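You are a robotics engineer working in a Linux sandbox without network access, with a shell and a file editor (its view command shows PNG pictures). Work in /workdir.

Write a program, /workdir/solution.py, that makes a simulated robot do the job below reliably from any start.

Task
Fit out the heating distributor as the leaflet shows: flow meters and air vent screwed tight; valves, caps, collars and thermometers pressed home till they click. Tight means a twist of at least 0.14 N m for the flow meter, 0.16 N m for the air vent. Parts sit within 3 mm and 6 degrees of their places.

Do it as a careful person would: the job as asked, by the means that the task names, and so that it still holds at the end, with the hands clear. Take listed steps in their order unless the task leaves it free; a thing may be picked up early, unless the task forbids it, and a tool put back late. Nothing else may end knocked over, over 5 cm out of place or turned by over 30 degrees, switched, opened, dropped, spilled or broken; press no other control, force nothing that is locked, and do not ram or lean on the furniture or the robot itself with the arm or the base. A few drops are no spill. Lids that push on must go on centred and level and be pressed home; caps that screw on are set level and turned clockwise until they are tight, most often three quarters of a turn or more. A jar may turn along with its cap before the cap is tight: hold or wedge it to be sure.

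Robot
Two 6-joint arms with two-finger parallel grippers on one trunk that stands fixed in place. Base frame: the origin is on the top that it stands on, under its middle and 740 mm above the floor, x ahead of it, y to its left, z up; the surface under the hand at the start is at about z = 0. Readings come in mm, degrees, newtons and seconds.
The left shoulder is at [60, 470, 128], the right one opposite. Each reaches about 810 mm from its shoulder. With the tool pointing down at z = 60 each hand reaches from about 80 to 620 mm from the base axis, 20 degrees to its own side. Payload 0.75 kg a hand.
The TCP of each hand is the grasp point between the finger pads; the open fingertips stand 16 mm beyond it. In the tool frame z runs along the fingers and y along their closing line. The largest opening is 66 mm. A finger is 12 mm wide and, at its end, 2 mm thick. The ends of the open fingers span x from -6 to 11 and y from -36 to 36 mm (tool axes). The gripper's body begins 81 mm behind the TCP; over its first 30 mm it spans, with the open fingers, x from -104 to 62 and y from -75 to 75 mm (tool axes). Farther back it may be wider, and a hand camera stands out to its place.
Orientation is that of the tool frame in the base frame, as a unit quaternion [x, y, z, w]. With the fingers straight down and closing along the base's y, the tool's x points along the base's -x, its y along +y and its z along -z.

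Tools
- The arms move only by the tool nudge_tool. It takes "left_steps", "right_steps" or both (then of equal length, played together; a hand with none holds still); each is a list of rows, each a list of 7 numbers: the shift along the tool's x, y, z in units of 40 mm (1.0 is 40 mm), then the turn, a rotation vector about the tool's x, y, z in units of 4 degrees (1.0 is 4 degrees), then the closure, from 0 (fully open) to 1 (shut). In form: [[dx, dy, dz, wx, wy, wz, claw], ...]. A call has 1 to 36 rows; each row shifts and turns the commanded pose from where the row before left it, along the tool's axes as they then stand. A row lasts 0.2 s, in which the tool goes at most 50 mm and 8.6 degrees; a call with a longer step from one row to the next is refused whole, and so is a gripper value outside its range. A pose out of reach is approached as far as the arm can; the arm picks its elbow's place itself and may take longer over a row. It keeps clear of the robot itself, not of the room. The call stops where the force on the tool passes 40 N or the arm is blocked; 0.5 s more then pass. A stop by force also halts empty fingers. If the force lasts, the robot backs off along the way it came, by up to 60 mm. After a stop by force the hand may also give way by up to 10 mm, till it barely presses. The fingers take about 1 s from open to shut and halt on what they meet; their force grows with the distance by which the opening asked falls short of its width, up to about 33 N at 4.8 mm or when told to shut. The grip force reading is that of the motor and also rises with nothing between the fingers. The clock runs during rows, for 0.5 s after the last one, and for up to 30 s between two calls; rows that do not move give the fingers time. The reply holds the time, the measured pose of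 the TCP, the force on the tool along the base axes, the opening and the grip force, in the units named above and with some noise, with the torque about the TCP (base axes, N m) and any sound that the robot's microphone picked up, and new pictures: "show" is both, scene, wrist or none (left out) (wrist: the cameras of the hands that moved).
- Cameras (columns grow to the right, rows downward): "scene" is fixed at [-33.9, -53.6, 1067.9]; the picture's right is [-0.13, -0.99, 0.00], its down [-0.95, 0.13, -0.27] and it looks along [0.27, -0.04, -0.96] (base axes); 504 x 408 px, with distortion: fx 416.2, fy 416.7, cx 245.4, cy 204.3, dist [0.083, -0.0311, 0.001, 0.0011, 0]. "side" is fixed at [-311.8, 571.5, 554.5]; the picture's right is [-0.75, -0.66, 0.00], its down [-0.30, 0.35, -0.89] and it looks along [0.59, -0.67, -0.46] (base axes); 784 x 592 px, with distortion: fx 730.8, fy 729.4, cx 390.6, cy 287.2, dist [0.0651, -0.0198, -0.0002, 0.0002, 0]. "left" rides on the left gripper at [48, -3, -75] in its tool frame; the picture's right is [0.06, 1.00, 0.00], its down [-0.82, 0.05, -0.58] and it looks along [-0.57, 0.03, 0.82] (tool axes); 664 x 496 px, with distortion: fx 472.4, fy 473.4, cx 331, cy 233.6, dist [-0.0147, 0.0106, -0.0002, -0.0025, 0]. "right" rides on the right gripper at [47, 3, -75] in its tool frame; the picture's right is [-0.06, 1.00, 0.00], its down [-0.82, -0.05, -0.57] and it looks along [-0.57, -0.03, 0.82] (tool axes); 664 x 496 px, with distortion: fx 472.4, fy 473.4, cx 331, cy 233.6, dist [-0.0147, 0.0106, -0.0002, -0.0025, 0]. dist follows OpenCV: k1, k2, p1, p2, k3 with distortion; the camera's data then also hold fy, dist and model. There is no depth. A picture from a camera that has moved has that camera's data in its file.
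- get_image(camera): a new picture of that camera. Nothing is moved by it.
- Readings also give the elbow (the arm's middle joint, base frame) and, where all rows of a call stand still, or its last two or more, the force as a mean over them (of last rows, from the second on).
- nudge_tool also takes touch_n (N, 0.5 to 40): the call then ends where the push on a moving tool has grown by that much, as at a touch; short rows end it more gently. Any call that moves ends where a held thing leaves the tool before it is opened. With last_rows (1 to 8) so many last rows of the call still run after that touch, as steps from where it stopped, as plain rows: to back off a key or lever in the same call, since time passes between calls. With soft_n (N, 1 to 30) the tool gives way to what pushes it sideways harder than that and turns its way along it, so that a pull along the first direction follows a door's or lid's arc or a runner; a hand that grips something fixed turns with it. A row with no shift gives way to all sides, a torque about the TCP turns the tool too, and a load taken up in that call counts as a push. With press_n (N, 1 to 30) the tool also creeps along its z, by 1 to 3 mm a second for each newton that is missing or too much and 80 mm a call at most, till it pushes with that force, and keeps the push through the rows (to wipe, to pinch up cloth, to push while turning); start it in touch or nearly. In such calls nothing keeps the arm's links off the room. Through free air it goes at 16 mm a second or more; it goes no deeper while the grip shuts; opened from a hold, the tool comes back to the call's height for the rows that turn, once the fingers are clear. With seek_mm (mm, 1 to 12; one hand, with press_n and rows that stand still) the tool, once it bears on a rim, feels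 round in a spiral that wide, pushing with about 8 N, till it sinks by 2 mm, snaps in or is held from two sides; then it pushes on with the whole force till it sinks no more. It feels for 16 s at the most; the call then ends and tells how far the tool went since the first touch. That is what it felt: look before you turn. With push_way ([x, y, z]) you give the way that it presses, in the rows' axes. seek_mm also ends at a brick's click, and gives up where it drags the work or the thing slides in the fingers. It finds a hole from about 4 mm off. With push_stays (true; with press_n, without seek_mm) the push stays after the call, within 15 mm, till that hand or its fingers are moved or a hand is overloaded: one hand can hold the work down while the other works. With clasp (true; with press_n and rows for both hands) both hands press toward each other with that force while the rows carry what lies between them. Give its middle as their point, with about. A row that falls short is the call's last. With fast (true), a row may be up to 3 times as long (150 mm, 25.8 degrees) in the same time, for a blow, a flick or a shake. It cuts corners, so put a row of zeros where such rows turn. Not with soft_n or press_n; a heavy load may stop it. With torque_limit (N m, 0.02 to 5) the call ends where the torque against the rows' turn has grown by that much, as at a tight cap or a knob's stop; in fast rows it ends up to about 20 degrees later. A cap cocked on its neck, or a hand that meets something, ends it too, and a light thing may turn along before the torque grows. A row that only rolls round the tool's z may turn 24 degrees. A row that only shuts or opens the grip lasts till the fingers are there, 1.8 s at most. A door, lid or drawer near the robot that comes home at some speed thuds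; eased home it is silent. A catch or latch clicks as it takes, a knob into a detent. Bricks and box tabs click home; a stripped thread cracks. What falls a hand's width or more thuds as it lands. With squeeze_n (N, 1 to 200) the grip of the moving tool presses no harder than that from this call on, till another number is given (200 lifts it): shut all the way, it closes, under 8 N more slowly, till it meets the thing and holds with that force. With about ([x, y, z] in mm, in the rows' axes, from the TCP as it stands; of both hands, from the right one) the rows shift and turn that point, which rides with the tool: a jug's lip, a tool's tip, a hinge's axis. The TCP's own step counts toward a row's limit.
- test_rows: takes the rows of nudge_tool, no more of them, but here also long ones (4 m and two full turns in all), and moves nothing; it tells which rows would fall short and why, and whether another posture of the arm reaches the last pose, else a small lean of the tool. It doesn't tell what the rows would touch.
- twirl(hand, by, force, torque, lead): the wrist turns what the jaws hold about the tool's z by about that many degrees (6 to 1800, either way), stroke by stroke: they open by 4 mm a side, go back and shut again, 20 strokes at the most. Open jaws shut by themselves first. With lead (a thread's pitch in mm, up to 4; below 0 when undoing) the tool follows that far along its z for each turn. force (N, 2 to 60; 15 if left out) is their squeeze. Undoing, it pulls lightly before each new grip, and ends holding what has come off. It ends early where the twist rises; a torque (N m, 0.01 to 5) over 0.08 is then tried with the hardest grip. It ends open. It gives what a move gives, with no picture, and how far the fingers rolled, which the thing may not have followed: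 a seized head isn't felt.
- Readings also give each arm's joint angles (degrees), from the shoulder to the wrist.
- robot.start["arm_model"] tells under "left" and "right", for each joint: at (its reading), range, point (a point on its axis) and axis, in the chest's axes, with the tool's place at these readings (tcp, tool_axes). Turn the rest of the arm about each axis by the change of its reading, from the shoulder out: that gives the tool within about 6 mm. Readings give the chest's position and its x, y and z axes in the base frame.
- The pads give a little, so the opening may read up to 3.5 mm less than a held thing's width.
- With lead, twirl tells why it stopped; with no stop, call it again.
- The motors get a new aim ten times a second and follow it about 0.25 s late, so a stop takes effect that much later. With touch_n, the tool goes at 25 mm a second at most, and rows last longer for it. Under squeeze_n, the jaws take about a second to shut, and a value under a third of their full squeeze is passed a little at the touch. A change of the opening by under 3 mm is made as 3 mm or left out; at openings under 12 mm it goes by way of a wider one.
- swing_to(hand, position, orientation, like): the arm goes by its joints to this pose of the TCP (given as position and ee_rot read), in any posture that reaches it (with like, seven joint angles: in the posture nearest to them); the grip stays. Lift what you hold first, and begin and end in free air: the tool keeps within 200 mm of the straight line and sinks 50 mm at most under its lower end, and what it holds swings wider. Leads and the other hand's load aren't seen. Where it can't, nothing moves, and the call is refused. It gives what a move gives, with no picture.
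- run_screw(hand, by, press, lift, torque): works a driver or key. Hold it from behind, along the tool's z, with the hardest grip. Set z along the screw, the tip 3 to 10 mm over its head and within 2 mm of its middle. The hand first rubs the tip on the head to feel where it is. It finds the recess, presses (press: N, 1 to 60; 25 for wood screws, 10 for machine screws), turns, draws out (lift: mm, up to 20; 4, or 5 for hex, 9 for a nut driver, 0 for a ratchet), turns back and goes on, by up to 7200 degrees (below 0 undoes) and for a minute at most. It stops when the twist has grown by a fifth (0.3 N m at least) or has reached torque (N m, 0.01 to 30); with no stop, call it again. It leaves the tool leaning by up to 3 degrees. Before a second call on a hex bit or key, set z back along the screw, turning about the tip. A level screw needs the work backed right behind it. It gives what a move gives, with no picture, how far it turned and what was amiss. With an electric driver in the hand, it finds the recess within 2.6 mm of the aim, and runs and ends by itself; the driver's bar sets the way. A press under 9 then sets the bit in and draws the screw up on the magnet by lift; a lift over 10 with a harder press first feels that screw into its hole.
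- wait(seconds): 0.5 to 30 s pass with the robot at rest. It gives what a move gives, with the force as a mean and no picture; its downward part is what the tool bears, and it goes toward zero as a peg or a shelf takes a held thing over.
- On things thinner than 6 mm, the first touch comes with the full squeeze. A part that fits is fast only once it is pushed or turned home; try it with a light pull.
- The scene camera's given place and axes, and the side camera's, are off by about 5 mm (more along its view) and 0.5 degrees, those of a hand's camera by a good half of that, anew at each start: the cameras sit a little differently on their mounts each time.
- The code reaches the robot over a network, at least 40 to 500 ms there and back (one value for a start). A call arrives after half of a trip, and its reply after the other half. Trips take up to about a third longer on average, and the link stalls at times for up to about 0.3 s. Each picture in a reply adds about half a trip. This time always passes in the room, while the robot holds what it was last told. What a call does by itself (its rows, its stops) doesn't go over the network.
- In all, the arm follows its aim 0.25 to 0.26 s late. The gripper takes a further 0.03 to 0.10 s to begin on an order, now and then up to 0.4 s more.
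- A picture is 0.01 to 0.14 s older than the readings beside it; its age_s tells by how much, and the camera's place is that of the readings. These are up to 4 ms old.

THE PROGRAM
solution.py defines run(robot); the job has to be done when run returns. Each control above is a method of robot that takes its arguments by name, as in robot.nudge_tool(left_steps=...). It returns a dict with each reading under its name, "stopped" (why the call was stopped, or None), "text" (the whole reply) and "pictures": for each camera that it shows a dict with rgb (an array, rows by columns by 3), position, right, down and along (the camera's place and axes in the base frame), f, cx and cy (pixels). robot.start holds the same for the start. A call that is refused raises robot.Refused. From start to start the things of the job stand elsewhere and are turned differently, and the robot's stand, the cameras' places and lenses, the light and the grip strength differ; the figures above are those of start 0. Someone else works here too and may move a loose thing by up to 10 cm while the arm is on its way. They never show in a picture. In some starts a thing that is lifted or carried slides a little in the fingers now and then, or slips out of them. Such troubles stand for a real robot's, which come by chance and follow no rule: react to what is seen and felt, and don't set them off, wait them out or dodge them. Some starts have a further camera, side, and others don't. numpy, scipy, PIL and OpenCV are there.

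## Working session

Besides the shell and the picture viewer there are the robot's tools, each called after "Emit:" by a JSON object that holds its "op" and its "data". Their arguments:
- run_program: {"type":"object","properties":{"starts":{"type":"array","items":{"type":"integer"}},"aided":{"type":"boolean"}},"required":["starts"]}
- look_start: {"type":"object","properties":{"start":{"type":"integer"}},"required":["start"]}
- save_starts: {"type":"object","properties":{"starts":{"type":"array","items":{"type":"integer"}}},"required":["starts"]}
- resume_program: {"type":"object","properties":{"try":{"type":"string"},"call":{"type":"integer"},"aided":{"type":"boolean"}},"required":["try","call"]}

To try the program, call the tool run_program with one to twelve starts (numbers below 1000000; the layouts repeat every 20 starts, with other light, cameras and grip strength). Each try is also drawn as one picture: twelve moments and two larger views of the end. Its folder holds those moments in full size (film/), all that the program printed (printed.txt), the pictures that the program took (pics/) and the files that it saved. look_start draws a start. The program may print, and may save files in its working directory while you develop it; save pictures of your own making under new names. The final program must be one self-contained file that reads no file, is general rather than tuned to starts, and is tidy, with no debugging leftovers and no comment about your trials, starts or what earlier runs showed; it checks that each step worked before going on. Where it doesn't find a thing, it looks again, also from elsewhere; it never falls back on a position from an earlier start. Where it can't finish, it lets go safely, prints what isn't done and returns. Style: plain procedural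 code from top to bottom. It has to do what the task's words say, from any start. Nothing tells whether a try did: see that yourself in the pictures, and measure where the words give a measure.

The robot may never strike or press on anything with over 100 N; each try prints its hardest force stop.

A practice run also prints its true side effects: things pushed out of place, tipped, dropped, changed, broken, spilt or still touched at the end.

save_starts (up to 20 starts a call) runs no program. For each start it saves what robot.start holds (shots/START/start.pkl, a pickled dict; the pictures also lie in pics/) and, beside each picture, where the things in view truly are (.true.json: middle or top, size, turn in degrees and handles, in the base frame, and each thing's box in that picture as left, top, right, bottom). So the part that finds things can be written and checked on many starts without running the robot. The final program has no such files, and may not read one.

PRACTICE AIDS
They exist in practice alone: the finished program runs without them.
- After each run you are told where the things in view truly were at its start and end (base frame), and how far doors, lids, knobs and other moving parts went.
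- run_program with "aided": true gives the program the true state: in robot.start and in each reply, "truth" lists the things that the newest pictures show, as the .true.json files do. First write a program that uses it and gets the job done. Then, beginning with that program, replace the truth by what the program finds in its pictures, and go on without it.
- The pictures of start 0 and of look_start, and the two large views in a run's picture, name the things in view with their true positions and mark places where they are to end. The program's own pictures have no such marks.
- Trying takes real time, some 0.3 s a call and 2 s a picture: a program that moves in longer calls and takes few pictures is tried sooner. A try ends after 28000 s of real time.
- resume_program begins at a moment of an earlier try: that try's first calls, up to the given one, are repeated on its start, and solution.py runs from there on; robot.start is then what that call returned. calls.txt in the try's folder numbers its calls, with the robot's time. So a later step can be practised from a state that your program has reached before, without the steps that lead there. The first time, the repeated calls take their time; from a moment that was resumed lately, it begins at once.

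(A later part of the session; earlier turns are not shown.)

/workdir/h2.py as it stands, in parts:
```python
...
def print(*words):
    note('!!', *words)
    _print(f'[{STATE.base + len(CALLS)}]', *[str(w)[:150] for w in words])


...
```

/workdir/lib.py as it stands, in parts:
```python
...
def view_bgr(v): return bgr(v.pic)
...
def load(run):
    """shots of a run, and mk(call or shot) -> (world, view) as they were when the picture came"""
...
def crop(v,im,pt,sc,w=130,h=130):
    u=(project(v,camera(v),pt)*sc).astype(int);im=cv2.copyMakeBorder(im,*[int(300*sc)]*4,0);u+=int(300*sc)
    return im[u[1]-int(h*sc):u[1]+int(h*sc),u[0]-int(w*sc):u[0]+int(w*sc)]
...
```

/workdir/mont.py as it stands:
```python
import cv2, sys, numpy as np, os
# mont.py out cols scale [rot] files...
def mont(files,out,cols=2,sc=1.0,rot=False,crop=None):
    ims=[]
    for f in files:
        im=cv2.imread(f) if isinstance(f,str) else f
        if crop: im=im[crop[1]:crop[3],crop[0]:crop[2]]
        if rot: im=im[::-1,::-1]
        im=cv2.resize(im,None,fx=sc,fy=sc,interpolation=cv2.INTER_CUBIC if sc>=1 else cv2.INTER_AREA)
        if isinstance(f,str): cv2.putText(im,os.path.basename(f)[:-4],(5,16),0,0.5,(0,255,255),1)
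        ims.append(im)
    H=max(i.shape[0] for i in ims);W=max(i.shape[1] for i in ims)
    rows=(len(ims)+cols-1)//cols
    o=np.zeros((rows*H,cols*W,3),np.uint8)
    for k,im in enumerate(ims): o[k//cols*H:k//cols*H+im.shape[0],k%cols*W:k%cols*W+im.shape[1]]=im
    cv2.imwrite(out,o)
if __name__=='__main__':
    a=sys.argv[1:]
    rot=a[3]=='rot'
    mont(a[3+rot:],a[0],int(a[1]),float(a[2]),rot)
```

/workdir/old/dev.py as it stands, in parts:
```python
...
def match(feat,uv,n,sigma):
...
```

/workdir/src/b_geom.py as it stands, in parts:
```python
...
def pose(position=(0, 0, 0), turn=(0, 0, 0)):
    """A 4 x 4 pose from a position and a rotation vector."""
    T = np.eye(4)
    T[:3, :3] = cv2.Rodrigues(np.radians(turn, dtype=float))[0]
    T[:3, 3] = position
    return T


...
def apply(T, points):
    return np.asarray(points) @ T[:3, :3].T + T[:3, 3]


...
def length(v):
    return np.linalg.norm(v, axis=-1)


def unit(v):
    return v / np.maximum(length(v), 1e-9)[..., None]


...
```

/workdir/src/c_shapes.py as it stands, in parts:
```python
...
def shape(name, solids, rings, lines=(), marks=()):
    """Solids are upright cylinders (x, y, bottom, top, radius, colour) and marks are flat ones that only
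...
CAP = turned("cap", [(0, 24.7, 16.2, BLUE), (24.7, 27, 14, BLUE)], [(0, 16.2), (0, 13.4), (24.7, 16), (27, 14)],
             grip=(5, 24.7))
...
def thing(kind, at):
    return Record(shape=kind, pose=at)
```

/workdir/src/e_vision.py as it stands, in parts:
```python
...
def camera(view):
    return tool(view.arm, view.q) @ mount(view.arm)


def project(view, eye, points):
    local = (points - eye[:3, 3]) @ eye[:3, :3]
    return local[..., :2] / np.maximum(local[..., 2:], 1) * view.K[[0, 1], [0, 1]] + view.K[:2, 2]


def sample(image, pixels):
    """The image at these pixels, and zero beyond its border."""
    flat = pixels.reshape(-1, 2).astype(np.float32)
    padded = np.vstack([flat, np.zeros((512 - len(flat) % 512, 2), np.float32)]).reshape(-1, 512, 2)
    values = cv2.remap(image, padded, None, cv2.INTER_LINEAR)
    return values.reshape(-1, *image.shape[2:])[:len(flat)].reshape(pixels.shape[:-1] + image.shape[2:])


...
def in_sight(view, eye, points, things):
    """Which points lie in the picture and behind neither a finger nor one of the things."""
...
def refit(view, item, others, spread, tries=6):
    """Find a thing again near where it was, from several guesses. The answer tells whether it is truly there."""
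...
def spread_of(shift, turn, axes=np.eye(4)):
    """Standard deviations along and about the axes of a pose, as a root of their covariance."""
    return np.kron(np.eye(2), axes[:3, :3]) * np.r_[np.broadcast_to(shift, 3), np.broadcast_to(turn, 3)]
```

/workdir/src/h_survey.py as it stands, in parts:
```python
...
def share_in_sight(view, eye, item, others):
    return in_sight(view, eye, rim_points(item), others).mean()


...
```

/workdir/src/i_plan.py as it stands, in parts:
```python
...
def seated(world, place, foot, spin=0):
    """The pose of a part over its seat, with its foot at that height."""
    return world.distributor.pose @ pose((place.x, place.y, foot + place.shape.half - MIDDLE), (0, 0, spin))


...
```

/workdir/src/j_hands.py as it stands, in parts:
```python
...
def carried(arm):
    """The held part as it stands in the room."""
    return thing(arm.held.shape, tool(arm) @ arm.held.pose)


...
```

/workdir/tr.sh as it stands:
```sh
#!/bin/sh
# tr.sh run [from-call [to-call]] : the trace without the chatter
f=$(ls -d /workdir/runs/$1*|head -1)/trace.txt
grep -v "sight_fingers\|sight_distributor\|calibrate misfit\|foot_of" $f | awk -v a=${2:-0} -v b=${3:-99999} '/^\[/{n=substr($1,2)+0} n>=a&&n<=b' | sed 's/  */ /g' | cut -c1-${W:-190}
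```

```bash
cd /workdir; cat > t30.py <<'EOF'
# when did loose things move without being held?  t30.py run...
import pickle,sys,glob,numpy as np
for run in sys.argv[1:]:
    d=glob.glob(f'runs/{run}*')[0]; calls=pickle.load(open(d+'/calls.pkl','rb')); print('==',d)
    last={}
    for n,c in enumerate(calls,1):
        for t in c['reply'].get('truth') or []:
            if 'centre' not in t: continue
            k=t.get('id') or t['name']
            last.setdefault(t['name'],[])
            p=np.array(t['centre']); seen=last[t['name']]
            if t['name']=='heating distributor' or p[2]>75: continue
            m=[s for s in seen if np.linalg.norm(s[0]-p)<4 and abs(s[1]-t['tilt'])<8]
            if m: m[0][2]=n
            else:
                if n>32: print(f'  call {n} {c["tag"]}: {t["name"]} {t["centre"]} tilt {t["tilt"]}')
                seen.append([p,t['tilt'],n])
EOF
python3 t30.py 023_start26 | head -30; python3 t30.py 023_start27 023_start28 023_start29 | cut -c1-100; python3 - <<'EOF'
import pickle
c=pickle.load(open('/workdir/runs/023_start26/calls.pkl','rb'))
print(c[479]['reply']['truth'][:2])
EOF
```

```text
== runs/023_start26
  call 37 flow meter: flow meter [334.0, -325.0, 45.0] tilt 98
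  call 38 flow meter: flow meter [156.0, -265.0, 55.0] tilt 93
  call 39 flow meter: flow meter [156.0, -265.0, 14.0] tilt 96
  call 48 flow meter: flow meter [157.0, -267.0, 42.0] tilt 99
  call 87 flow meter: flow meter [327.0, -366.0, 67.0] tilt 0
  call 138 flow meter: flow meter [329.0, -445.0, 67.0] tilt 0
  call 202 air vent: air vent [396.0, -445.0, 66.0] tilt 0
  call 239 collar: locking collar [241.0, -338.0, 41.0] tilt 0
  call 266 collar: locking collar [248.0, -265.0, 41.0] tilt 0
  call 293 collar: locking collar [256.0, -445.0, 41.0] tilt 0
  call 331 valve insert: valve insert [332.0, 152.0, 16.0] tilt 81
  call 332 valve insert: valve insert [348.0, 276.0, 47.0] tilt 81
  call 333 valve insert: valve insert [287.0, 271.0, 54.0] tilt 81
  call 334 valve insert: valve insert [286.0, 270.0, 16.0] tilt 81
  call 343 valve insert: valve insert [287.0, 270.0, 47.0] tilt 81
  call 370 valve insert: valve insert [335.0, 148.0, 46.0] tilt 82
  call 371 valve insert: valve insert [283.0, 269.0, 55.0] tilt 82
  call 374 valve insert: valve insert [293.0, 272.0, 15.0] tilt 81
  call 381 valve insert: valve insert [293.0, 270.0, 49.0] tilt 81
  call 410 valve insert: valve insert [329.0, 333.0, 52.0] tilt 0
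  call 435 cap: valve cap [253.0, 199.0, 50.0] tilt 0
  call 458 cap: valve cap [232.0, 332.0, 29.0] tilt 102
  call 458 cap: valve cap [231.0, 254.0, 48.0] tilt 2
  call 458 cap: blue thermometer [394.0, 257.0, 23.0] tilt 0
  call 459 cap: valve cap [216.0, 333.0, 22.0] tilt 154
  call 486 cap: valve cap [217.0, 332.0, 54.0] tilt 154
  call 487 cap: valve cap [374.0, 328.0, 61.0] tilt 174
  call 488 cap: valve cap [374.0, 328.0, 27.0] tilt 173
  call 490 cap: valve cap [374.0, 327.0, 18.0] tilt 180
== runs/023_start27
  call 37 flow meter: flow meter [271.0, -321.0, 48.0] tilt 99
  call 99 flow meter: flow meter [315.0, -220.0, 47.0] tilt 99
  call 100 flow meter: flow meter [271.0, -318.0, 57.0] tilt 100
  call 101 flow meter: flow meter [272.0, -314.0, 18.0] tilt 99
  call 103 flow meter: flow meter [275.0, -306.0, 16.0] tilt 99
  call 110 flow meter: flow meter [275.0, -309.0, 45.0] tilt 99
  call 164 flow meter: flow meter [329.0, -392.0, 69.0] tilt 0
  call 235 air vent: air vent [399.0, -394.0, 67.0] tilt 1
  call 284 collar: locking collar [302.0, -293.0, 10.0] tilt 0
  call 298 collar: locking collar [303.0, -294.0, 42.0] tilt 0
  call 328 collar: locking collar [376.0, -342.0, 40.0] tilt 0
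  call 359 collar: locking collar [258.0, -394.0, 41.0] tilt 1
  call 388 valve insert: valve insert [358.0, 204.0, 16.0] tilt 81
  call 389 valve insert: valve insert [294.0, 212.0, 47.0] tilt 83
  call 390 valve insert: valve insert [285.0, 226.0, 57.0] tilt 83
  call 391 valve insert: valve insert [283.0, 225.0, 16.0] tilt 80
  call 400 valve insert: valve insert [281.0, 225.0, 45.0] tilt 81
  call 422 valve insert: valve insert [359.0, 200.0, 15.0] tilt 81
  call 423 valve insert: valve insert [359.0, 204.0, 46.0] tilt 81
  call 449 valve insert: valve insert [331.0, 393.0, 54.0] tilt 2
  call 488 cap: valve cap [259.0, 288.0, 47.0] tilt 0
  call 524 cap: valve cap [262.0, 394.0, 50.0] tilt 0
  call 548 cap: valve cap [234.0, 204.0, 18.0] tilt 0
  call 548 cap: blue thermometer [403.0, 318.0, 23.0] tilt 0
  call 574 cap: valve cap [239.0, 200.0, 18.0] tilt 2
  call 587 cap: blue thermometer [407.0, 321.0, 23.0] tilt 0
  call 588 cap: valve cap [240.0, 203.0, 49.0] tilt 1
  call 588 cap: blue thermometer [407.0, 323.0, 38.0] tilt 7
  call 589 cap: blue thermometer [392.0, 258.0, 70.0] tilt 22
  call 631 red thermometer: red thermometer [399.0, -236.0, 53.0] tilt 1
  call 638 red thermometer: blue thermometer [395.0, 256.0, 66.0] tilt 19
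  call 653 red thermometer: blue thermometer [397.0, 256.0, 62.0] tilt 17
  call 672 blue thermometer: blue thermometer [404.0, 253.0, 63.0] tilt 13
== runs/023_start28
  call 47 flow meter: flow meter [302.0, -213.0, 45.0] tilt 98
  call 48 flow meter: flow meter [160.0, -230.0, 58.0] tilt 99
  call 50 flow meter: flow meter [160.0, -228.0, 12.0] tilt 99
  call 58 flow meter: flow meter [162.0, -233.0, 12.0] tilt 99
  call 59 flow meter: flow meter [161.0, -234.0, 42.0] tilt 98
  call 101 flow meter: flow meter [330.0, -265.0, 44.0] tilt 99
  call 102 flow meter: flow meter [391.0, -302.0, 65.0] tilt 100
  call 103 flow meter: flow meter [394.0, -299.0, 25.0] tilt 106
  call 105 flow meter: flow meter [391.0, -298.0, 16.0] tilt 99
  call 112 flow meter: flow meter [392.0, -298.0, 45.0] tilt 99
  call 190 flow meter: flow meter [330.0, -393.0, 68.0] tilt 0
  call 249 air vent: air vent [401.0, -393.0, 66.0] tilt 1
  call 286 collar: locking collar [281.0, -244.0, 39.0] tilt 0
  call 313 collar: locking collar [260.0, -315.0, 42.0] tilt 1
  call 339 collar: locking collar [258.0, -393.0, 41.0] tilt 0
  call 367 valve insert: valve insert [354.0, 258.0, 45.0] tilt 81
  call 368 valve insert: valve insert [370.0, 211.0, 15.0] tilt 81
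  call 368 valve insert: valve insert [347.0, 240.0, 15.0] tilt 81
  call 382 valve insert: valve insert [329.0, 411.0, 21.0] tilt 2
  call 382 valve insert: valve cap [260.0, 412.0, 18.0] tilt 0
  call 382 valve insert: valve insert [370.0, 210.0, 40.0] tilt 80
  call 382 valve insert: valve cap [248.0, 299.0, 24.0] tilt 32
  call 382 valve insert: valve insert [344.0, 242.0, 20.0] tilt 59
  call 382 valve insert: valve cap [255.0, 235.0, 24.0] tilt 68
  call 382 valve insert: blue thermometer [397.0, 330.0, 23.0] tilt 1
  call 383 valve insert: valve insert [268.0, 342.0, 53.0] tilt 80
  call 383 valve insert: valve cap [250.0, 308.0, 18.0] tilt 0
  call 383 valve insert: valve insert [348.0, 245.0, 16.0] tilt 81
  call 383 valve insert: valve cap [255.0, 214.0, 22.0] tilt 152
  call 384 valve insert: valve insert [269.0, 341.0, 17.0] tilt 80
  call 392 valve insert: valve insert [273.0, 341.0, 15.0] tilt 81
  call 393 valve insert: valve insert [270.0, 341.0, 45.0] tilt 81
  call 425 valve insert: valve insert [346.0, 243.0, 43.0] tilt 81
  call 450 valve insert: valve insert [328.0, 409.0, 52.0] tilt 1
  call 484 cap: valve cap [248.0, 309.0, 49.0] tilt 1
  call 517 cap: valve cap [257.0, 411.0, 49.0] tilt 1
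  call 552 cap: valve cap [255.0, 214.0, 53.0] tilt 153
  call 554 cap: valve cap [283.0, 378.0, 55.0] tilt 172
  call 555 cap: valve cap [284.0, 376.0, 18.0] tilt 179
  call 572 cap: valve cap [284.0, 376.0, 48.0] tilt 180
  call 611 cap: valve cap [371.0, 375.0, 55.0] tilt 177
  call 612 cap: valve cap [372.0, 379.0, 18.0] tilt 177
  call 629 cap: valve cap [370.0, 378.0, 49.0] tilt 180
  call 667 cap: valve cap [264.0, 260.0, 60.0] tilt 177
  call 668 cap: valve cap [267.0, 259.0, 18.0] tilt 178
  call 685 cap: valve cap [268.0, 259.0, 49.0] tilt 179
  call 723 cap: valve cap [368.0, 346.0, 69.0] tilt 179
  call 724 cap: valve cap [357.0, 379.0, 56.0] tilt 176
  call 725 cap: valve cap [356.0, 377.0, 18.0] tilt 176
  call 742 cap: valve cap [356.0, 377.0, 47.0] tilt 180
  call 780 cap: valve cap [358.0, 371.0, 61.0] tilt 178
  call 781 cap: valve cap [356.0, 375.0, 57.0] tilt 177
  call 783 cap: valve cap [359.0, 380.0, 18.0] tilt 178
  call 838 cap: valve cap [265.0, 244.0, 59.0] tilt 179
  call 839 cap: valve cap [266.0, 244.0, 18.0] tilt 177
  call 856 cap: valve cap [267.0, 242.0, 47.0] tilt 180
  call 893 cap: valve cap [262.0, 285.0, 56.0] tilt 178
  call 894 cap: valve cap [265.0, 284.0, 18.0] tilt 178
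  call 907 cap: valve cap [289.0, 345.0, 18.0] tilt 180
  call 921 cap: valve cap [289.0, 345.0, 47.0] tilt 180
  call 958 cap: valve cap [279.0, 255.0, 59.0] tilt 178
  call 959 cap: valve cap [280.0, 255.0, 19.0] tilt 175
== runs/023_start29
  call 37 flow meter: flow meter [271.0, -341.0, 46.0] tilt 98
  call 38 flow meter: flow meter [390.0, -301.0, 58.0] tilt 99
  call 39 flow meter: flow meter [389.0, -300.0, 17.0] tilt 99
  call 48 flow meter: flow meter [388.0, -300.0, 46.0] tilt 99
  call 111 flow meter: flow meter [312.0, -197.0, 50.0] tilt 87
  call 112 flow meter: flow meter [274.0, -333.0, 58.0] tilt 99
  call 113 flow meter: flow meter [271.0, -332.0, 16.0] tilt 99
  call 121 flow meter: flow meter [268.0, -336.0, 16.0] tilt 99
  call 122 flow meter: flow meter [268.0, -338.0, 48.0] tilt 99
  call 208 flow meter: flow meter [332.0, -391.0, 67.0] tilt 0
  call 303 air vent: air vent [400.0, -394.0, 69.0] tilt 1
  call 358 collar: locking collar [297.0, -259.0, 40.0] tilt 0
  call 387 collar: locking collar [229.0, -292.0, 39.0] tilt 0
  call 387 collar: locking collar [260.0, -393.0, 33.0] tilt 7
  call 387 collar: red thermometer [399.0, -236.0, 29.0] tilt 7
  call 388 collar: locking collar [289.0, -359.0, 29.0] tilt 14
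  call 388 collar: red thermometer [444.0, -230.0, 74.0] tilt 14
  call 449 collar: locking collar [288.0, -357.0, 59.0] tilt 15
  call 449 collar: red thermometer [446.0, -224.0, 52.0] tilt 13
  call 478 valve insert: valve insert [270.0, 301.0, 16.0] tilt 81
  call 492 valve insert: valve insert [356.0, 237.0, 41.0] tilt 80
  call 516 valve insert: valve insert [274.0, 299.0, 47.0] tilt 81
  call 542 valve insert: valve insert [329.0, 393.0, 51.0] tilt 1
  call 569 cap: valve cap [281.0, 257.0, 48.0] tilt 0
  call 593 cap: valve cap [280.0, 349.0, 50.0] tilt 1
  call 620 cap: valve cap [257.0, 395.0, 49.0] tilt 0
  call 704 red thermometer: red thermometer [350.0, -226.0, 71.0] tilt 55
  call 705 red thermometer: red thermometer [362.0, -223.0, 26.0] tilt 58
  call 707 red thermometer: red thermometer [362.0, -219.0, 22.0] tilt 90
[{'name': 'heating distributor', 'centre': [296.0, -46.0, 47.0], 'size': [308.0, 155.0, 94.0], 'yaw': -87.0, 'tilt': 0, 'foot_top_z': [0.0, 94.0]}, {'name': 'valve insert', 'centre': [257.0, -54.0, 89.0], 'size': [24.0, 24.0, 34.0], 'yaw': -99.0, 'tilt': 0, 'foot_top_z': [72.0, 106.0]}]
```

```bash
cd /workdir; cat > t31.py <<'EOF'
# t31.py run a b : calls with pose, force, gap
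import pickle,sys,glob,numpy as np
d=glob.glob(f'runs/{sys.argv[1]}*')[0]; calls=pickle.load(open(d+'/calls.pkl','rb')); base=int(sys.argv[4]) if len(sys.argv)>4 else 0
for n in range(int(sys.argv[2]),int(sys.argv[3])+1):
    c=calls[n-1-base];r=c['reply'];s='left' if 'left_steps' in c['args'] else 'right'
    print(n,s[0],len(c['args'][s+'_steps']),'rows claw %.2f'%c['args'][s+'_steps'][-1][6],r[s+'_position'],'F',r[s+'_contact_force'],'gap',r[s+'_finger_gap'],r.get('heard') or '',(r['stopped'] or '')[:50])
EOF
python3 t31.py 023_start26 454 459; ./tr.sh 023_start26 20 31 | grep "survey_tray"; python3 t31.py 023_start27 470 475;  python3 t31.py 023_start27 584 589; ./tr.sh 023_start27 20 31 | grep "survey_tray"; python3 t31.py 023_start28 378 383;  ./tr.sh 023_start28 360 383 | grep "survey_tray\|choose\|take"; python3 t31.py 023_start29 383 388; ./tr.sh 023_start29 378 390 | grep "survey_tray\|choose\|take"; ls runs/023_start26/pics | head -3
```

```text
454 l 14 rows claw 0.00 [231.6, 277.3, 77.7] F [1.2, -1.1, 5.9] gap 65.4  
455 l 5 rows claw 0.30 [231.3, 262.3, 45.1] F [1.2, -0.1, 6.6] gap 46.5  
456 l 5 rows claw 0.30 [230.3, 255.6, 26.0] F [2.0, -0.2, 7.7] gap 46.5  
457 l 1 rows claw 1.00 [229.3, 255.3, 24.9] F [-1.1, 0.6, 6.2] gap 34.2  
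458 l 4 rows claw 1.00 [230.6, 255.6, 56.6] F [0.7, 0.7, -3.7] gap 31.2  
459 l 24 rows claw 1.00 [255.3, -55.7, 153.8] F [0.9, -2.9, 5.8] gap 31.2  
[25 202s] survey_tray right [332.2 -366.4 0.8]
[30 269s] survey_tray left [334.4 257.8 1.7]
470 l 16 rows claw 0.00 [208.8, 250.9, 119.4] F [2.2, 0.6, 6.5] gap 66.1  
471 l 13 rows claw 0.00 [232.9, 221.0, 81.9] F [0.6, 0.6, 6.1] gap 66.1  
472 l 5 rows claw 0.30 [232.1, 211.8, 46.9] F [1.8, 0.9, 5.7] gap 46.1  
473 l 5 rows claw 0.30 [230.8, 206.4, 26.4] F [2.0, -0.7, 5.7] gap 46.1  
474 l 1 rows claw 1.00 [230.2, 206.4, 25.8] F [1.7, 0.3, 8.5] gap 34.8  
475 l 2 rows claw 1.00 [230.1, 206.4, 25.8] F [-0.8, 0.9, -5.0] gap 34.5  
584 l 17 rows claw 0.00 [223.6, 207.6, 81.8] F [-0.5, -1.6, 5.8] gap 66.1  
585 l 5 rows claw 0.30 [239.3, 208.0, 47.6] F [-0.4, -1.0, 5.6] gap 46.1  
586 l 5 rows claw 0.30 [251.6, 208.4, 29.0] F [0.0, -1.8, 4.2] gap 46.1  
587 l 1 rows claw 1.00 [251.6, 208.6, 28.6] F [-1.5, 0.0, 4.1] gap 34.2  
588 l 4 rows claw 1.00 [250.7, 209.5, 59.3] F [-0.3, 0.8, -11.4] gap 34.2  
589 l 28 rows claw 1.00 [284.1, -61.1, 156.4] F [-0.4, -2.5, 5.7] gap 31.3  
[25 224s] survey_tray right [330.5 -317.4 -0.2]
[30 287s] survey_tray left [336.2 313.1 -0.3]
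378 l 13 rows claw 0.00 [353.2, 214.9, 74.6] F [-6.8, 6.6, 2.1] gap 66.0  
379 l 5 rows claw 0.44 [368.7, 219.0, 41.6] F [-1.7, 1.1, 6.1] gap 36.9  
380 l 5 rows claw 0.44 [379.1, 211.8, 25.5] F [-5.5, 5.8, 4.1] gap 36.9  
381 l 1 rows claw 1.00 [379.4, 211.5, 25.3] F [-8.5, 5.1, 3.3] gap 24.4  
382 l 4 rows claw 1.00 [378.6, 213.5, 52.9] F [0.2, 0.9, -9.7] gap 22.1  
383 l 26 rows claw 1.00 [267.5, 352.4, 68.9] F [2.9, -2.9, 3.5] gap 22.1  
[361 1315s] choose valve insert [353.8 257.3 14.7 95.8 81.8] cost 5.0 left {'lean': -50, 'spin': 180, 'station': None, 'lift': 0, 'width': np.float64(22.9), 'gap': np.float64(29.9)} -> (56, 
[362 1321s] choose valve insert [354.4 256.1 15.2 93.6 81.1] cost 3.8 left {'lean': -50, 'spin': 180, 'station': None, 'lift': 0, 'width': np.float64(22.9), 'gap': np.float64(36.9)} -> (56, 
[367 1342s] take gap 22.1 held [-5.7 0.0 15.7 -0.3 129.9]
[376 1403s] survey_tray left [329.1 325.5 -1.0]
[376 1403s] choose valve insert [370.9 208.9 15.1 -9.2 80.7] cost 0.6 left {'lean': -90, 'spin': 180, 'station': None, 'lift': 0, 'width': np.float64(22.9), 'gap': np.float64(36.9)} -> None
[377 1422s] choose valve insert [370.4 208.7 15.4 -9.4 81.3] cost 0.2 left {'lean': 105, 'spin': 0, 'station': None, 'lift': 0, 'width': np.float64(22.9), 'gap': np.float64(36.9)} -> None
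[382 1448s] take gap 22.1 held [12.0 0.0 7.9 -179.9 74.3]
383 r 14 rows claw 0.00 [230.7, -312.1, 75.7] F [1.8, -0.6, 6.5] gap 65.9  
384 r 5 rows claw 0.28 [229.7, -297.0, 42.4] F [1.8, -0.8, 7.4] gap 48.1  
385 r 5 rows claw 0.28 [226.3, -288.9, 20.5] F [0.5, -2.6, 11.2] gap 47.9  
386 r 1 rows claw 1.00 [226.4, -288.5, 20.3] F [-0.8, -4.6, 9.4] gap 35.3  
387 r 4 rows claw 1.00 [226.4, -290.5, 49.7] F [2.3, 0.4, -13.1] gap 35.7  
388 r 25 rows claw 1.00 [360.6, -3.9, 183.7] F [-6.1, -10.6, -2.3] gap 33.2  
[381 1159s] choose collar [227.5 -291.3 10.8 49.8 0.2] cost 0.7 right {'lean': 20, 'spin': 90, 'station': None, 'lift': 0, 'width': np.float64(33.8), 'gap': np.float64(47.8)} -> (0, 60)
[382 1164s] choose collar [227.3 -291.5 10.2 54.5 0.4] cost 0.7 right {'lean': 20, 'spin': 90, 'station': None, 'lift': 0, 'width': np.float64(33.8), 'gap': np.float64(47.8)} -> (0, 60)
[387 1188s] take gap 35.7 held [5.8 0.0 12.5 -179.4 159.8]
000_left.json
000_left.png
000_right.json
```

```bash
cd /workdir; for s in 20 21 22 23 24 25 30 31; do grep -h -A0 "take gap\|choose" runs/023_start$s/trace.txt | awk '/choose/{k=$4; st=($0 ~ /station.: None/)?"":"/st"} /take gap/{print k st, $5}'; done | sort | awk '{a[$1]=a[$1]" "$2} END{for(k in a) print k, a[k]}' | cut -c1-330; cat > t32.py <<'EOF'
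from lib import *
shots,mk=load(sys.argv[1]);ims=[]
for c in sys.argv[2:]:
    w,v=mk(int(c));sc=2;im=cv2.resize(view_bgr(v),None,fx=sc,fy=sc,interpolation=cv2.INTER_CUBIC);eye=camera(v)
    tray=w.trays[v.arm.side]
    for (x,y,z),col in(((118.5,131,12),(0,255,0)),((114,126.5,12),(0,0,255)),((114,126.5,4),(255,0,0))):
        P=np.array([(-x,-y,z),(x,-y,z),(x,y,z),(-x,y,z),(-x,-y,z)])
        pts=np.vstack([np.linspace(a,b,60) for a,b in zip(P,P[1:])])
        for u in project(v,eye,apply(tray,pts)):
            if abs(u).max()<2000: cv2.circle(im,tuple((((u+.5)*sc-.5)*16).astype(int)),18,col,-1,cv2.LINE_AA,4)
    ims.append(im)
cv2.imwrite('v/a.png',np.vstack(ims))
EOF
python3 t32.py 023_start27 471
```

```text
valve/st  17.0 17.1
cap  30.9 30.9 31.0 31.0 31.0 31.2 31.2 31.2 31.3 31.3 31.3 31.4 31.4 31.4 31.6 31.6 31.7 31.7 31.7 31.8 31.8 31.8 31.8 31.9
air  28.6 28.6 28.6 28.6 28.7 28.8 28.9 29.0
red  34.1 34.1 34.1 34.1 34.3 34.3 34.6 34.7
flow  25.2 25.2 25.2 25.2 25.2 25.3 25.3 25.3 25.3 25.3 25.3 25.3 25.4 25.4 25.4 25.4 25.4 25.4 25.4 25.4 25.4 25.5 25.5 25.5 25.5 25.5 25.5 25.5 25.5 26.9
flow/st  13.8 13.9 13.9 14.1 14.1
valve  22.0 22.0 22.0 22.0 22.0 22.0 22.0 22.0 22.0 22.0 22.1 22.1 22.1 22.1 22.1 22.1 22.1 22.1 22.1 22.1 22.1 22.1 22.1 22.1 22.1 22.1 22.1 22.2 22.2 22.2 22.8
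collar  32.1 32.1 32.2 32.2 32.2 32.2 32.2 32.2 32.2 32.2 32.2 32.4 32.7 32.8 33.0 33.0 33.0 33.0 33.0 33.0 33.1 33.1 33.1
blue  34.2 34.3 34.3 34.3 34.3 34.6 34.6 34.6
```

View /workdir/v/a.png

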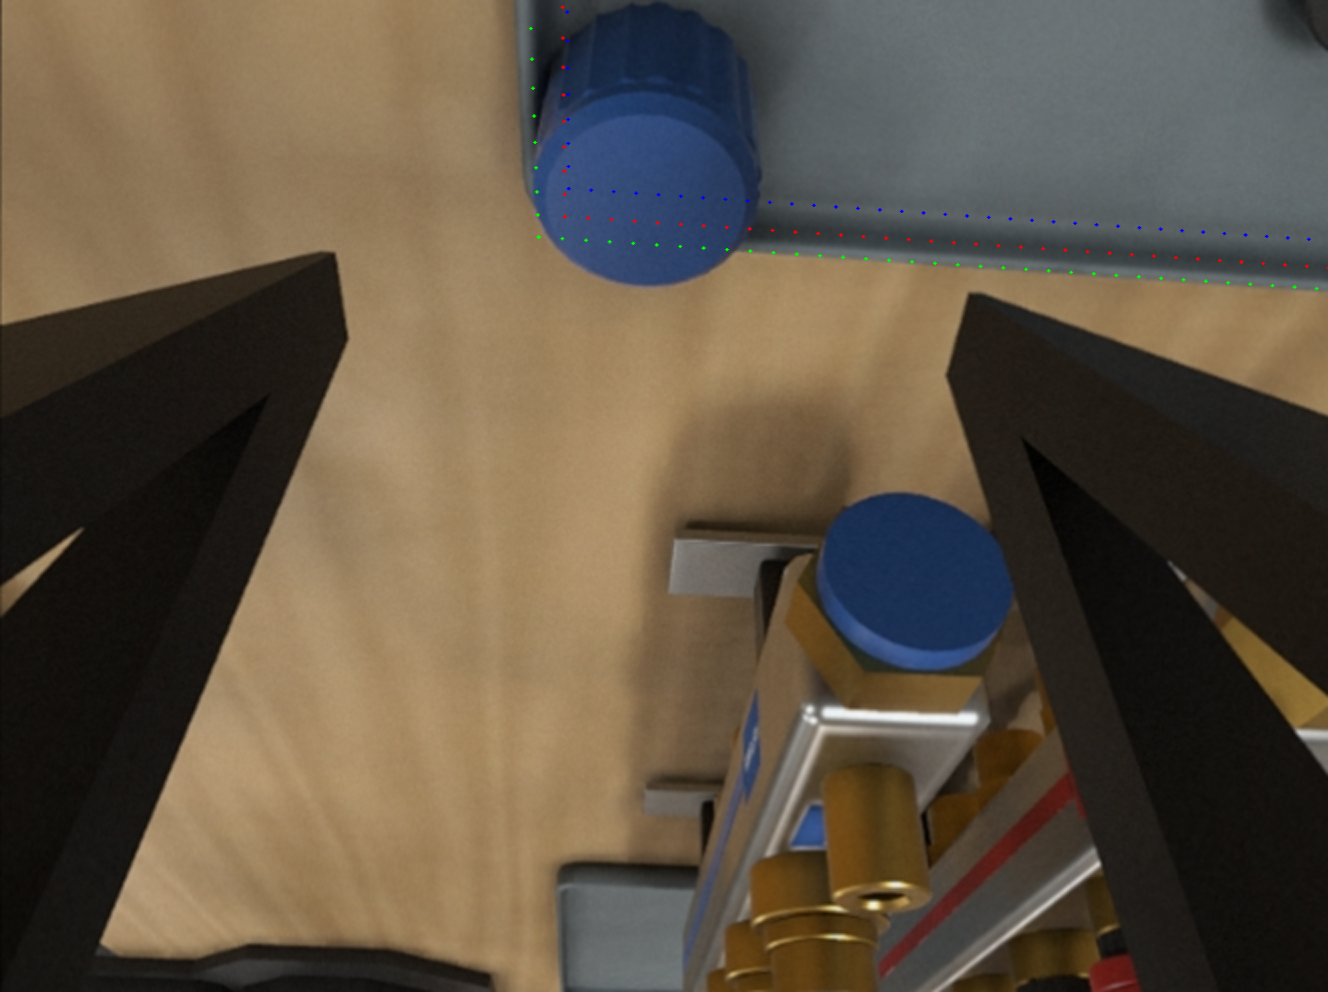

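```bash
cd /workdir; cat > t33.py <<'EOF'
# t33.py name run:call ... -> crops round the true thing of that name nearest the picture's middle
from lib import *
ims=[];cache={}
for a in sys.argv[2:]:
    run,c=a.split(':');shots,mk=cache.setdefault(run,None) or load(run);cache[run]=(shots,mk)
    w,v=mk(int(c));sc=2;im=cv2.resize(view_bgr(v),None,fx=sc,fy=sc,interpolation=cv2.INTER_CUBIC)
    T=[t for t in v.truth if sys.argv[1] in t['name']];t=max(T,key=lambda t:(t['tilt']>20,-length(project(v,camera(v),np.array(t['centre'],float))-(330,250))))
    im=crop(v,im,np.array(t['centre'],float)+(2,1,1),sc,85,85).copy();cv2.putText(im,f'{a[9:]} t{t["tilt"]}',(4,16),0,.55,(0,255,0),1);ims.append(cv2.resize(im,(300,300)))
while len(ims)%4: ims.append(0*ims[0])
cv2.imwrite('v/a.png',np.vstack([np.hstack(ims[i:i+4]) for i in range(0,len(ims),4)]))
EOF
python3 t33.py cap 023_start26:480 023_start26:482 023_start26:487 023_start26:492 023_start26:493 023_start26:499 023_start26:430 023_start26:431 023_start26:436 023_start28:567 023_start28:568 023_start28:574
```

```text
(no output)
```

View /workdir/v/a.png

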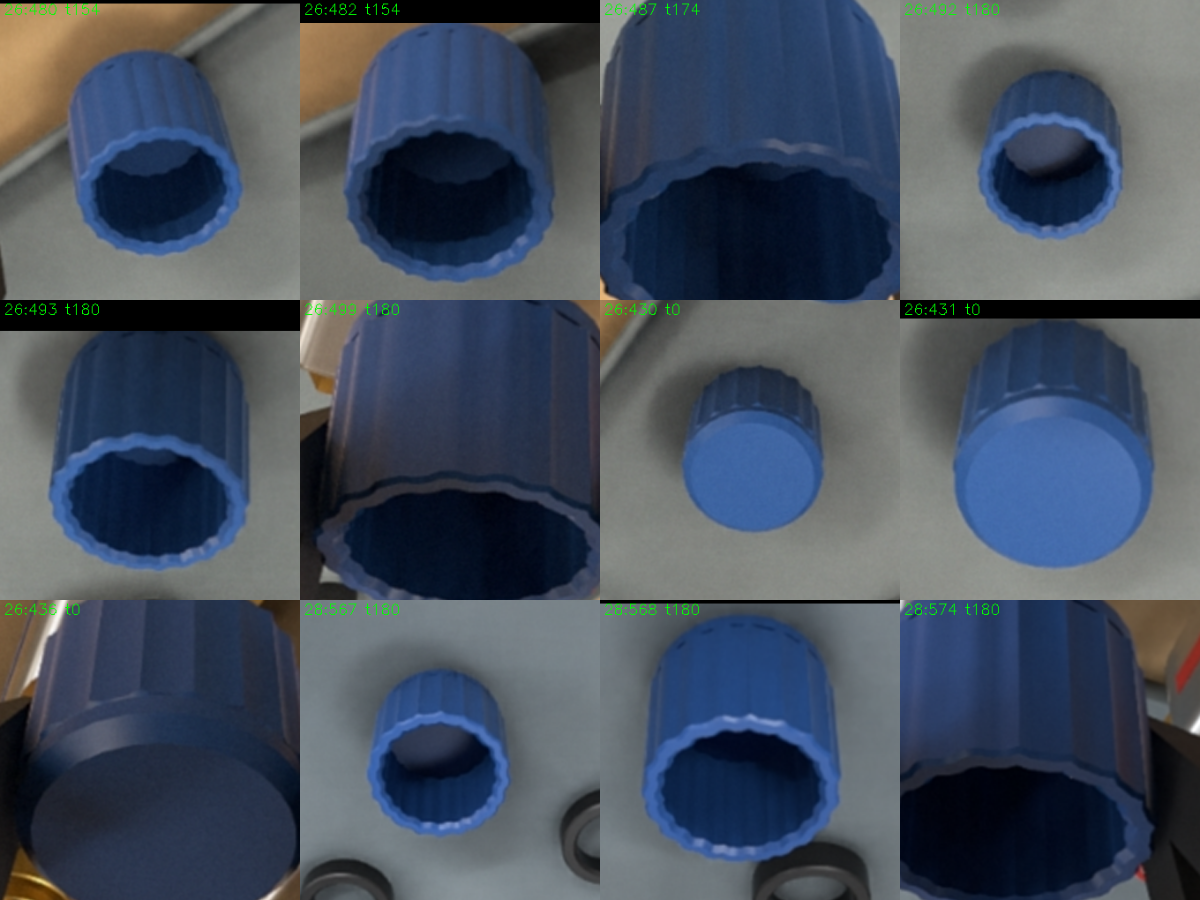

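```bash
cd /workdir; cat > t34.py <<'EOF'
from lib import *
def hollowness(view,item):
    eye=camera(view);toward=unit(eye[:3,3]-item.pose[:3,3])@item.pose[:3,2]
    a=np.linspace(0,2*np.pi,36,endpoint=False);z=np.sign(toward)*item.shape.half
    rim,inner=(apply(item.pose,np.c_[r*np.cos(a),r*np.sin(a),z+0*a]) for r in (14.6,10))
    seen=in_sight(view,eye,rim,[])&in_sight(view,eye,inner,[])
    d=(sample(view.light,project(view,eye,rim))-sample(view.light,project(view,eye,inner)))[seen]
    return toward,seen.sum(),(np.median(d) if seen.sum()>5 else 0)
out=[]
for run in sys.argv[1:]:
    shots,mk=load(run)
    for s in [s for s in shots if s['tag']=='cap'][::2][:26]:
        w,v=mk(s);eye=camera(v)
        its=[t for t in w.things if t.shape is CAP]+[carried(a) for a in w.arms if a.held and a.held.shape is CAP and a is v.arm]+[thing(CAP,seated(w,p,p.foot)) for p in w.steps[4] if p.foot]
        for it in its:
            if share_in_sight(v,eye,it,[])<.5: continue
            T=[t for t in v.truth if 'cap' in t['name'] and length(np.array(t['centre'])-it.pose[:3,3])<12]
            if not T: continue
            it=thing(CAP,it.pose)
            if not refit(v,it,[],spread_of(2,2),3): continue
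            tw,n,d=hollowness(v,it)
            if n>5: out.append((T[0]['tilt']>90,round(float(d),2),round(float(tw),2),int(n),int(it.pose[2,3]),run[-2:],s['call']))
for up in (False,True):
    o=sorted(x[1:] for x in out if x[0]==up);print(up,len(o),o[-8:] if not up else o[:12], np.median([x[0] for x in o]))
EOF
OMP_NUM_THREADS=1 python3 t34.py 023_start26 023_start28 023_start20 023_start23 023_start31 023_start24
```

```text
False 63 [(0.02, 0.83, 36, 17, '20', 431), (0.03, 0.05, 16, 99, '26', 535), (0.05, 0.73, 36, 142, '24', 423), (0.05, 0.8, 36, 18, '28', 513), (0.06, 0.8, 36, 17, '23', 507), (0.08, 0.75, 36, 143, '26', 436), (0.11, 0.78, 36, 18, '31', 505), (0.11, 0.85, 36, 18, '28', 480)] -0.12
True 32 [(0.0, 0.39, 36, 58, '26', 591), (0.32, 0.44, 36, 147, '26', 572), (0.41, 0.51, 36, 144, '26', 526), (0.41, 0.52, 36, 143, '26', 563), (0.43, 0.44, 36, 147, '26', 581), (0.43, 0.47, 36, 120, '28', 598), (0.44, 0.51, 36, 143, '26', 517), (0.48, 0.86, 36, 55, '28', 554), (0.49, 0.49, 36, 120, '28', 589), (0.49, 0.52, 36, 146, '26', 508), (0.5, 0.52, 36, 143, '26', 499), (0.57, 0.53, 36, 145, '26', 554)] 0.75
```

```bash
cd /workdir; f() { W=150 ./tr.sh $1 $2 $3 | grep -v "^ " | grep -v "relax\|swaying\|refit distrib\|advance raised\|## mark"; echo ---; }; f 023_start20 520 526; python3 t31.py 023_start20 522 526;  f 023_start23 556 562; f 023_start25 420 431; f 023_start28 30 34; f 023_start28 386 394; f 023_start30 438 446; grep -h "40 N" -B2 runs/023_start{20,21,30}/trace.txt | cut -c1-120
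```

```text
[520 1956s] choose red thermometer [439.7 -430.2 15.2 4.1 47.4] cost 5.2 right {'lean': -75, 'spin': 168, 'station': None, 'lift': 0, 'width': np.floa
[521 1963s] choose red thermometer [436.4 -434.6 13.4 0.3 41.3] cost 7.2 right {'lean': 90, 'spin': -12, 'station': None, 'lift': 4.5, 'width': np.flo
[522 1974s] refit red thermometer [434.5 -432.2 11.5 -0.1 27.8] q 0.44 c 0.41 true red the [400.0, -287.0, 23.0] 0
[525 1980s] take raised Setback('the fingers did not get the red thermometer')
[525 1980s] !! Setback: the fingers did not get the red thermometer
---
522 r 14 rows claw 0.00 [399.1, -403.2, 70.2] F [-10.5, -4.3, 0.7] gap 66.0  
523 r 5 rows claw 0.25 [417.5, -406.1, 37.7] F [2.9, 2.6, 7.4] gap 49.9  
524 r 4 rows claw 0.25 [432.4, -407.2, 26.4] F [-8.9, -2.6, 7.4] gap 49.9  
525 r 1 rows claw 1.00 [433.5, -408.5, 26.0] F [-5.8, -1.0, 1.8] gap 0.0  
526 r 2 rows claw 1.00 [433.9, -407.6, 25.9] F [0.2, 1.7, 1.6] gap 0.0  
[556 1795s] * snap 
[556 1795s] push 17 -> tip [258.8 -72.2 111.7] tilt 16.3 F [3.9, 11.7, 22.7]
[558 1798s] choose red thermometer [437.6 -421.1 14.7 -0.1 46.4] cost 8.7 right {'lean': -90, 'spin': 168, 'station': None, 'lift': 4.5, 'width': np.f
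[559 1805s] choose red thermometer [440.8 -367.1 10.9 0.3 45.2] cost 6.8 right {'lean': 90, 'spin': 0, 'station': None, 'lift': 0, 'width': np.float64
[560 1815s] choose red thermometer [440.8 -367.1 10.9 0.3 45.2] cost 6.8 right {'lean': 90, 'spin': 0, 'station': None, 'lift': 0, 'width': np.float64
[561 1824s] refit red thermometer [438.4 -372.3 9.3 0.3 31.2] q 0.39 c 0.43 true red the [400.0, -237.0, 23.0] 0
[561 1824s] take raised Setback('no room for the fingers beside the red thermometer')
[561 1824s] !! Setback: no room for the fingers beside the red thermometer
---
[420 1327s] refit valve insert [366.7 405.6 61.9 -161.6 81.4] q 0.66 c 0.51 true valve i [375.0, 403.0, 63.0] 81
[420 1327s] sight_held True [-7.1 0.0 7.8 179.7 90.0]
[424 1335s] choose valve insert [367.2 406.2 16.0 -161.7 81.0] cost 2.3 left {'lean': -40, 'spin': 180, 'station': None, 'lift': 0, 'width': np.float6
[425 1342s] choose valve insert [366.7 403.3 15.4 -160.4 80.9] cost 3.0 left {'lean': -50, 'spin': 180, 'station': None, 'lift': 0, 'width': np.float6
[426 1352s] refit valve insert [366.4 402.6 15.1 -160.4 81.0] q 0.55 c 0.64 true valve i [376.0, 401.0, 16.0] 81
[430 1360s] take gap 22.0 held [-6.3 0.0 15.9 -0.0 129.8]
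[430 1360s] !! Setback: no free way
---
[30 296s] survey_tray left [329.0 325.3 -1.1]
[30 296s] choose flow meter [321.9 -265.7 16.2 -10.3 99.3] cost 2.3 right {'lean': 105, 'spin': 0, 'station': 55, 'lift': 0, 'width': np.float64(15.0)
[32 321s] choose flow meter [323.7 -265.4 13.9 -10.1 99.0] cost 3.6 right {'lean': 105, 'spin': 0, 'station': 55, 'lift': 0, 'width': np.float64(15.0)
[33 340s] refit flow meter [319.5 -265.8 13.5 -9.8 96.9] q 0.42 c 0.00 true flow me [330.0, -264.0, 16.0] 99
[33 340s] take raised Setback('the flow meter is not where it was')
[33 340s] !! Setback: the flow meter is not where it was
---
[387 1464s] choose valve insert [269.4 341.5 16.0 88.5 81.0] cost 2.1 left {'lean': -40, 'spin': 180, 'station': None, 'lift': 0, 'width': np.float64(
[388 1470s] choose valve insert [273.8 340.8 16.1 86.3 80.8] cost 2.0 left {'lean': 45, 'spin': 0, 'station': None, 'lift': 0, 'width': np.float64(22.
[389 1489s] refit valve insert [273.5 339.9 16.5 86.3 80.8] q 0.56 c 0.80 true valve i [272.0, 342.0, 16.0] 81
[393 1496s] take gap 22.1 held [13.0 0.0 19.1 -179.9 135.0]
[393 1496s] !! Setback: no free way
---
[438 1530s] choose valve insert [290.7 343.4 16.0 -148.7 81.0] cost 1.4 left {'lean': 35, 'spin': 0, 'station': None, 'lift': 0, 'width': np.float64(2
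[439 1533s] choose valve insert [293.1 340.4 16.4 -147.6 81.8] cost 2.4 left {'lean': -40, 'spin': 180, 'station': None, 'lift': 0, 'width': np.float6
[440 1552s] refit valve insert [293.2 341.0 16.8 -147.2 80.2] q 0.55 c 0.67 true valve i [287.0, 342.0, 16.0] 81
[444 1559s] take gap 22.8 held [-3.2 0.0 18.1 -0.0 140.3]
[445 1561s] * None stopped in row 1 (left hand): the held thing left the tool; the commanded pose is now the measured one
[445 1561s] !! Setback: the arm was stopped: stopped in row 1 (left hand): the held thing left the tool; the commanded pose is now the measured one
---
[345 1363s]   push 17 -> tip [321.8 5.0 102.2] tilt 16.4 F [2.4, 5.8, 18.8]
[346 1366s]   push 21 -> tip [321.8 4.3 102.0] tilt 16.3 F [3.8, 6.9, 22.7]
[347 1368s]    * snap stopped in row 6 (right hand): the force on the tool passed its limit at 40 N (the readings are fr
--
[452 1730s]   push 17 -> tip [242.5 10.6 113.0] tilt 16.2 F [4.7, -10.9, 22.1]
[453 1732s]   push 21 -> tip [242.3 10.9 112.9] tilt 16.2 F [5.6, -13.3, 26.9]
[454 1734s]    * None stopped in row 4 (left hand): the force on the tool passed its limit at 40 N (the readings are fro
--
[562 2157s]   push 21 -> tip [319.3 64.7 110.6] tilt 16.7 F [6.8, -11.0, 23.7]
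[563 2159s]   push 25 -> tip [319.1 65.2 110.3] tilt 16.5 F [4.6, -8.1, 23.1]
[564 2161s]    * None stopped in row 6 (left hand): the force on the tool passed its limit at 40 N (the readings are fro
--
[597 2196s]   push 21 -> tip [343.5 147.2 110.3] tilt 16.4 F [5.3, -6.1, 23.5]
[598 2198s]   push 25 -> tip [343.0 147.7 109.7] tilt 16.3 F [13.6, -16.6, 32.2]
[599 2200s]    * None stopped in row 6 (left hand): the force on the tool passed its limit at 40 N (the readings are fro
```

```bash
cd /workdir; cat > pushes.sh <<'EOF'
#!/bin/sh
# last push of each press: force asked, force read, outcome
for d in runs/$1*; do echo "$d: $(awk '/## mark/{k=$6} /\* .*snap/{s=s"S"} /\* .*40 N/{s=s"!"} / push /{f=$4; match($0,/F \[.*\]/); F=substr($0,RSTART+3,RLENGTH-4); split(F,a,", "); z=a[3]; h=sqrt(a[1]^2+a[2]^2); p=1} /relax from/{if(p) printf "%s%d(%d/%d)%s ", substr(k,1,2), f, z, h, s; p=0; s=""}' $d/trace.txt)"; done
EOF
chmod +x pushes.sh; ./pushes.sh 020; ./pushes.sh 023 | cut -c1-260; grep -n "55\.\|5[0-9] N" runs/023_start30/printed.txt | head -3; python3 - <<'EOF'
import pickle,numpy as np
c=pickle.load(open('/workdir/runs/023_start30/calls.pkl','rb'))
for n,x in enumerate(c,1):
    r=x['reply']
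    if r['stopped'] and 'torque' not in r['stopped']: print(n,x['tag'],r['stopped'][:200],r['left_contact_force'],r['right_contact_force'])
EOF
```

```text
runs/020_start14: co17(26/11)S co9(15/6)S co17(21/11)S 
runs/020_start15: co5(16/14)S co21(27/12)S co9(13/0)S va17(21/5)S va13(11/8)S va13(14/3)S ca17(20/2)S ca5(14/1)S ca5(5/2)S re13(16/2)S bl17(22/3)S 
runs/020_start16: co25(23/6)S co13(12/6)S co21(26/13)S va13(13/7)S va17(23/12)S va17(19/1)S ca17(22/4)S ca17(18/3)S ca9(14/0)S re13(21/10)S bl17(22/5)S 
runs/020_start17: co9(17/6)S co21(25/14)S co9(17/5)S va17(19/10)S va17(22/3)S va9(19/6)S ca13(23/14)S ca9(13/0)S ca5(14/0)S re33(0/0)! re5(14/6)S bl17(22/5)S 
runs/020_start18: co17(13/3)S co13(15/0)S co17(22/12)S va17(22/9)S va13(12/2)S va9(9/7)S ca9(17/8)S ca13(20/9)S ca25(0/2)! ca17(22/1)S re17(23/13)S bl21(28/12)S 
runs/020_start19: co17(23/13)S co9(16/6)S co5(11/0)S va13(18/2)S va13(15/1)S va13(13/7)S ca17(19/6)S ca9(18/13)S ca17(19/4)S re17(14/1)S bl21(26/9)S 
runs/023_start20: co17(23/6)S co21(27/15)S co25(4/2)S! va9(12/4)S va13(17/7)S va21(27/7)S ca25(1/0)! ca17(17/1)S ca17(26/17)S ca13(24/8)S re29(3/4)! re9(10/5)S bl25(29/14)S 
runs/023_start21: co21(27/21)S co13(21/15)S co5(11/2)S va9(12/3)S va21(23/4)S va13(22/11)S ca13(21/6)S ca17(21/14)S ca13(21/12)S re29(0/3)! re9(11/2)S bl25(27/15)S 
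runs/023_start22: co13(17/9)S co17(13/2)S co17(23/11)S va13(20/5)S va9(13/4)S va13(17/6)S ca17(21/4)S ca9(8/7)S ca17(19/6)S re17(17/4)S bl13(17/3)S 
runs/023_start23: co13(18/7)S co13(15/1)S co9(16/8)S va13(22/11)S va9(14/0)S va9(16/6)S ca17(23/8)S ca17(20/6)S ca17(22/12)S re21(23/10)S bl17(17/2)S 
runs/023_start24: co17(24/13)S co17(25/13)S co13(15/0)S va9(9/5)S va9(14/1)S va17(25/15)S ca17(17/5)S ca5(17/6)S ca13(25/12)S re25(24/11)S bl13(14/1)S 
runs/023_start25: co5(14/8)S co21(22/11)S co5(14/7)S va13(19/7)S va9(12/1)S va9(11/4)S ca17(18/2)S ca17(16/5)S ca17(18/5)S re17(17/8)S bl17(21/5)S 
runs/023_start26: co9(13/3)S co17(19/7)S co13(12/4)S va13(20/5)S va9(15/5)S va9(16/7)S ca13(14/1)S ca17(27/13)S 
runs/023_start27: co21(32/20)S co13(18/12)S co9(13/4)S va9(16/1)S va9(10/6)S va17(28/14)S ca9(13/1)S ca9(17/10)S ca5(4/14) re25(27/12)S 
runs/023_start28: co9(17/13)S co5(16/6)S co5(15/5)S va13(21/17)S va17(19/2)S va9(20/15)S ca13(22/16)S ca9(16/6)S 
runs/023_start29: co17(22/14)S co17(19/8)S co17(18/5)S va13(21/9)S va9(12/9)S va17(21/9)S ca17(16/0)S ca17(20/9)S ca13(14/2)S 
runs/023_start30: co17(24/2)S co17(20/10)S co9(18/9)S va13(21/9)S va21(31/14)S va17(23/8)S ca9(14/3)S ca17(18/1)S ca9(15/1)S re21(23/8)S bl13(22/6)S 
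runs/023_start31: co13(20/13)S co17(23/15)S co5(14/2)S va21(29/16)S va13(15/3)S va17(23/8)S ca9(15/1)S ca9(13/1)S ca17(25/11)S re13(19/10)S bl13(20/4)S 
348 collar stopped in row 1 (right hand): the force on the tool passed its limit at 55 N (the readings are from after the stop); the commanded pose is now the measured one [-3.7, 0.3, -2.4] [-2.1, -1.5, -2.0]
445 valve insert stopped in row 1 (left hand): the held thing left the tool; the commanded pose is now the measured one [0.6, 1.8, 0.4] [-0.9, 0.2, 0.3]
```

```bash
cd /workdir; cat t17.py; python3 t17.py 023_start20 521 023_start28 33 023_start23 560 023_start30 440
```

```text
from lib import *
# t17.py run call [run call ...] : pictures with the believed things drawn
ims=[]
for run,call in zip(sys.argv[1::2],sys.argv[2::2]):
    shots,mk=load(run);w,v=mk(int(call))
    im=view_bgr(v)
    things=[t for t in w.things]+[w.distributor]+([thing(v.arm.held.shape,tool(v.arm)@v.arm.held.pose)] if v.arm.held else [])
    im=draw(v,things,im=im)
    cv2.putText(im,f'{run} {v.call}',(5,15),0,.5,(0,255,255),1);ims.append(im)
if len(ims)%2 and len(ims)>1: ims.append(0*ims[0])
cv2.imwrite('v/a.png',ims[0] if len(ims)==1 else np.vstack([np.hstack(ims[i:i+2]) for i in range(0,len(ims),2)]))
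```

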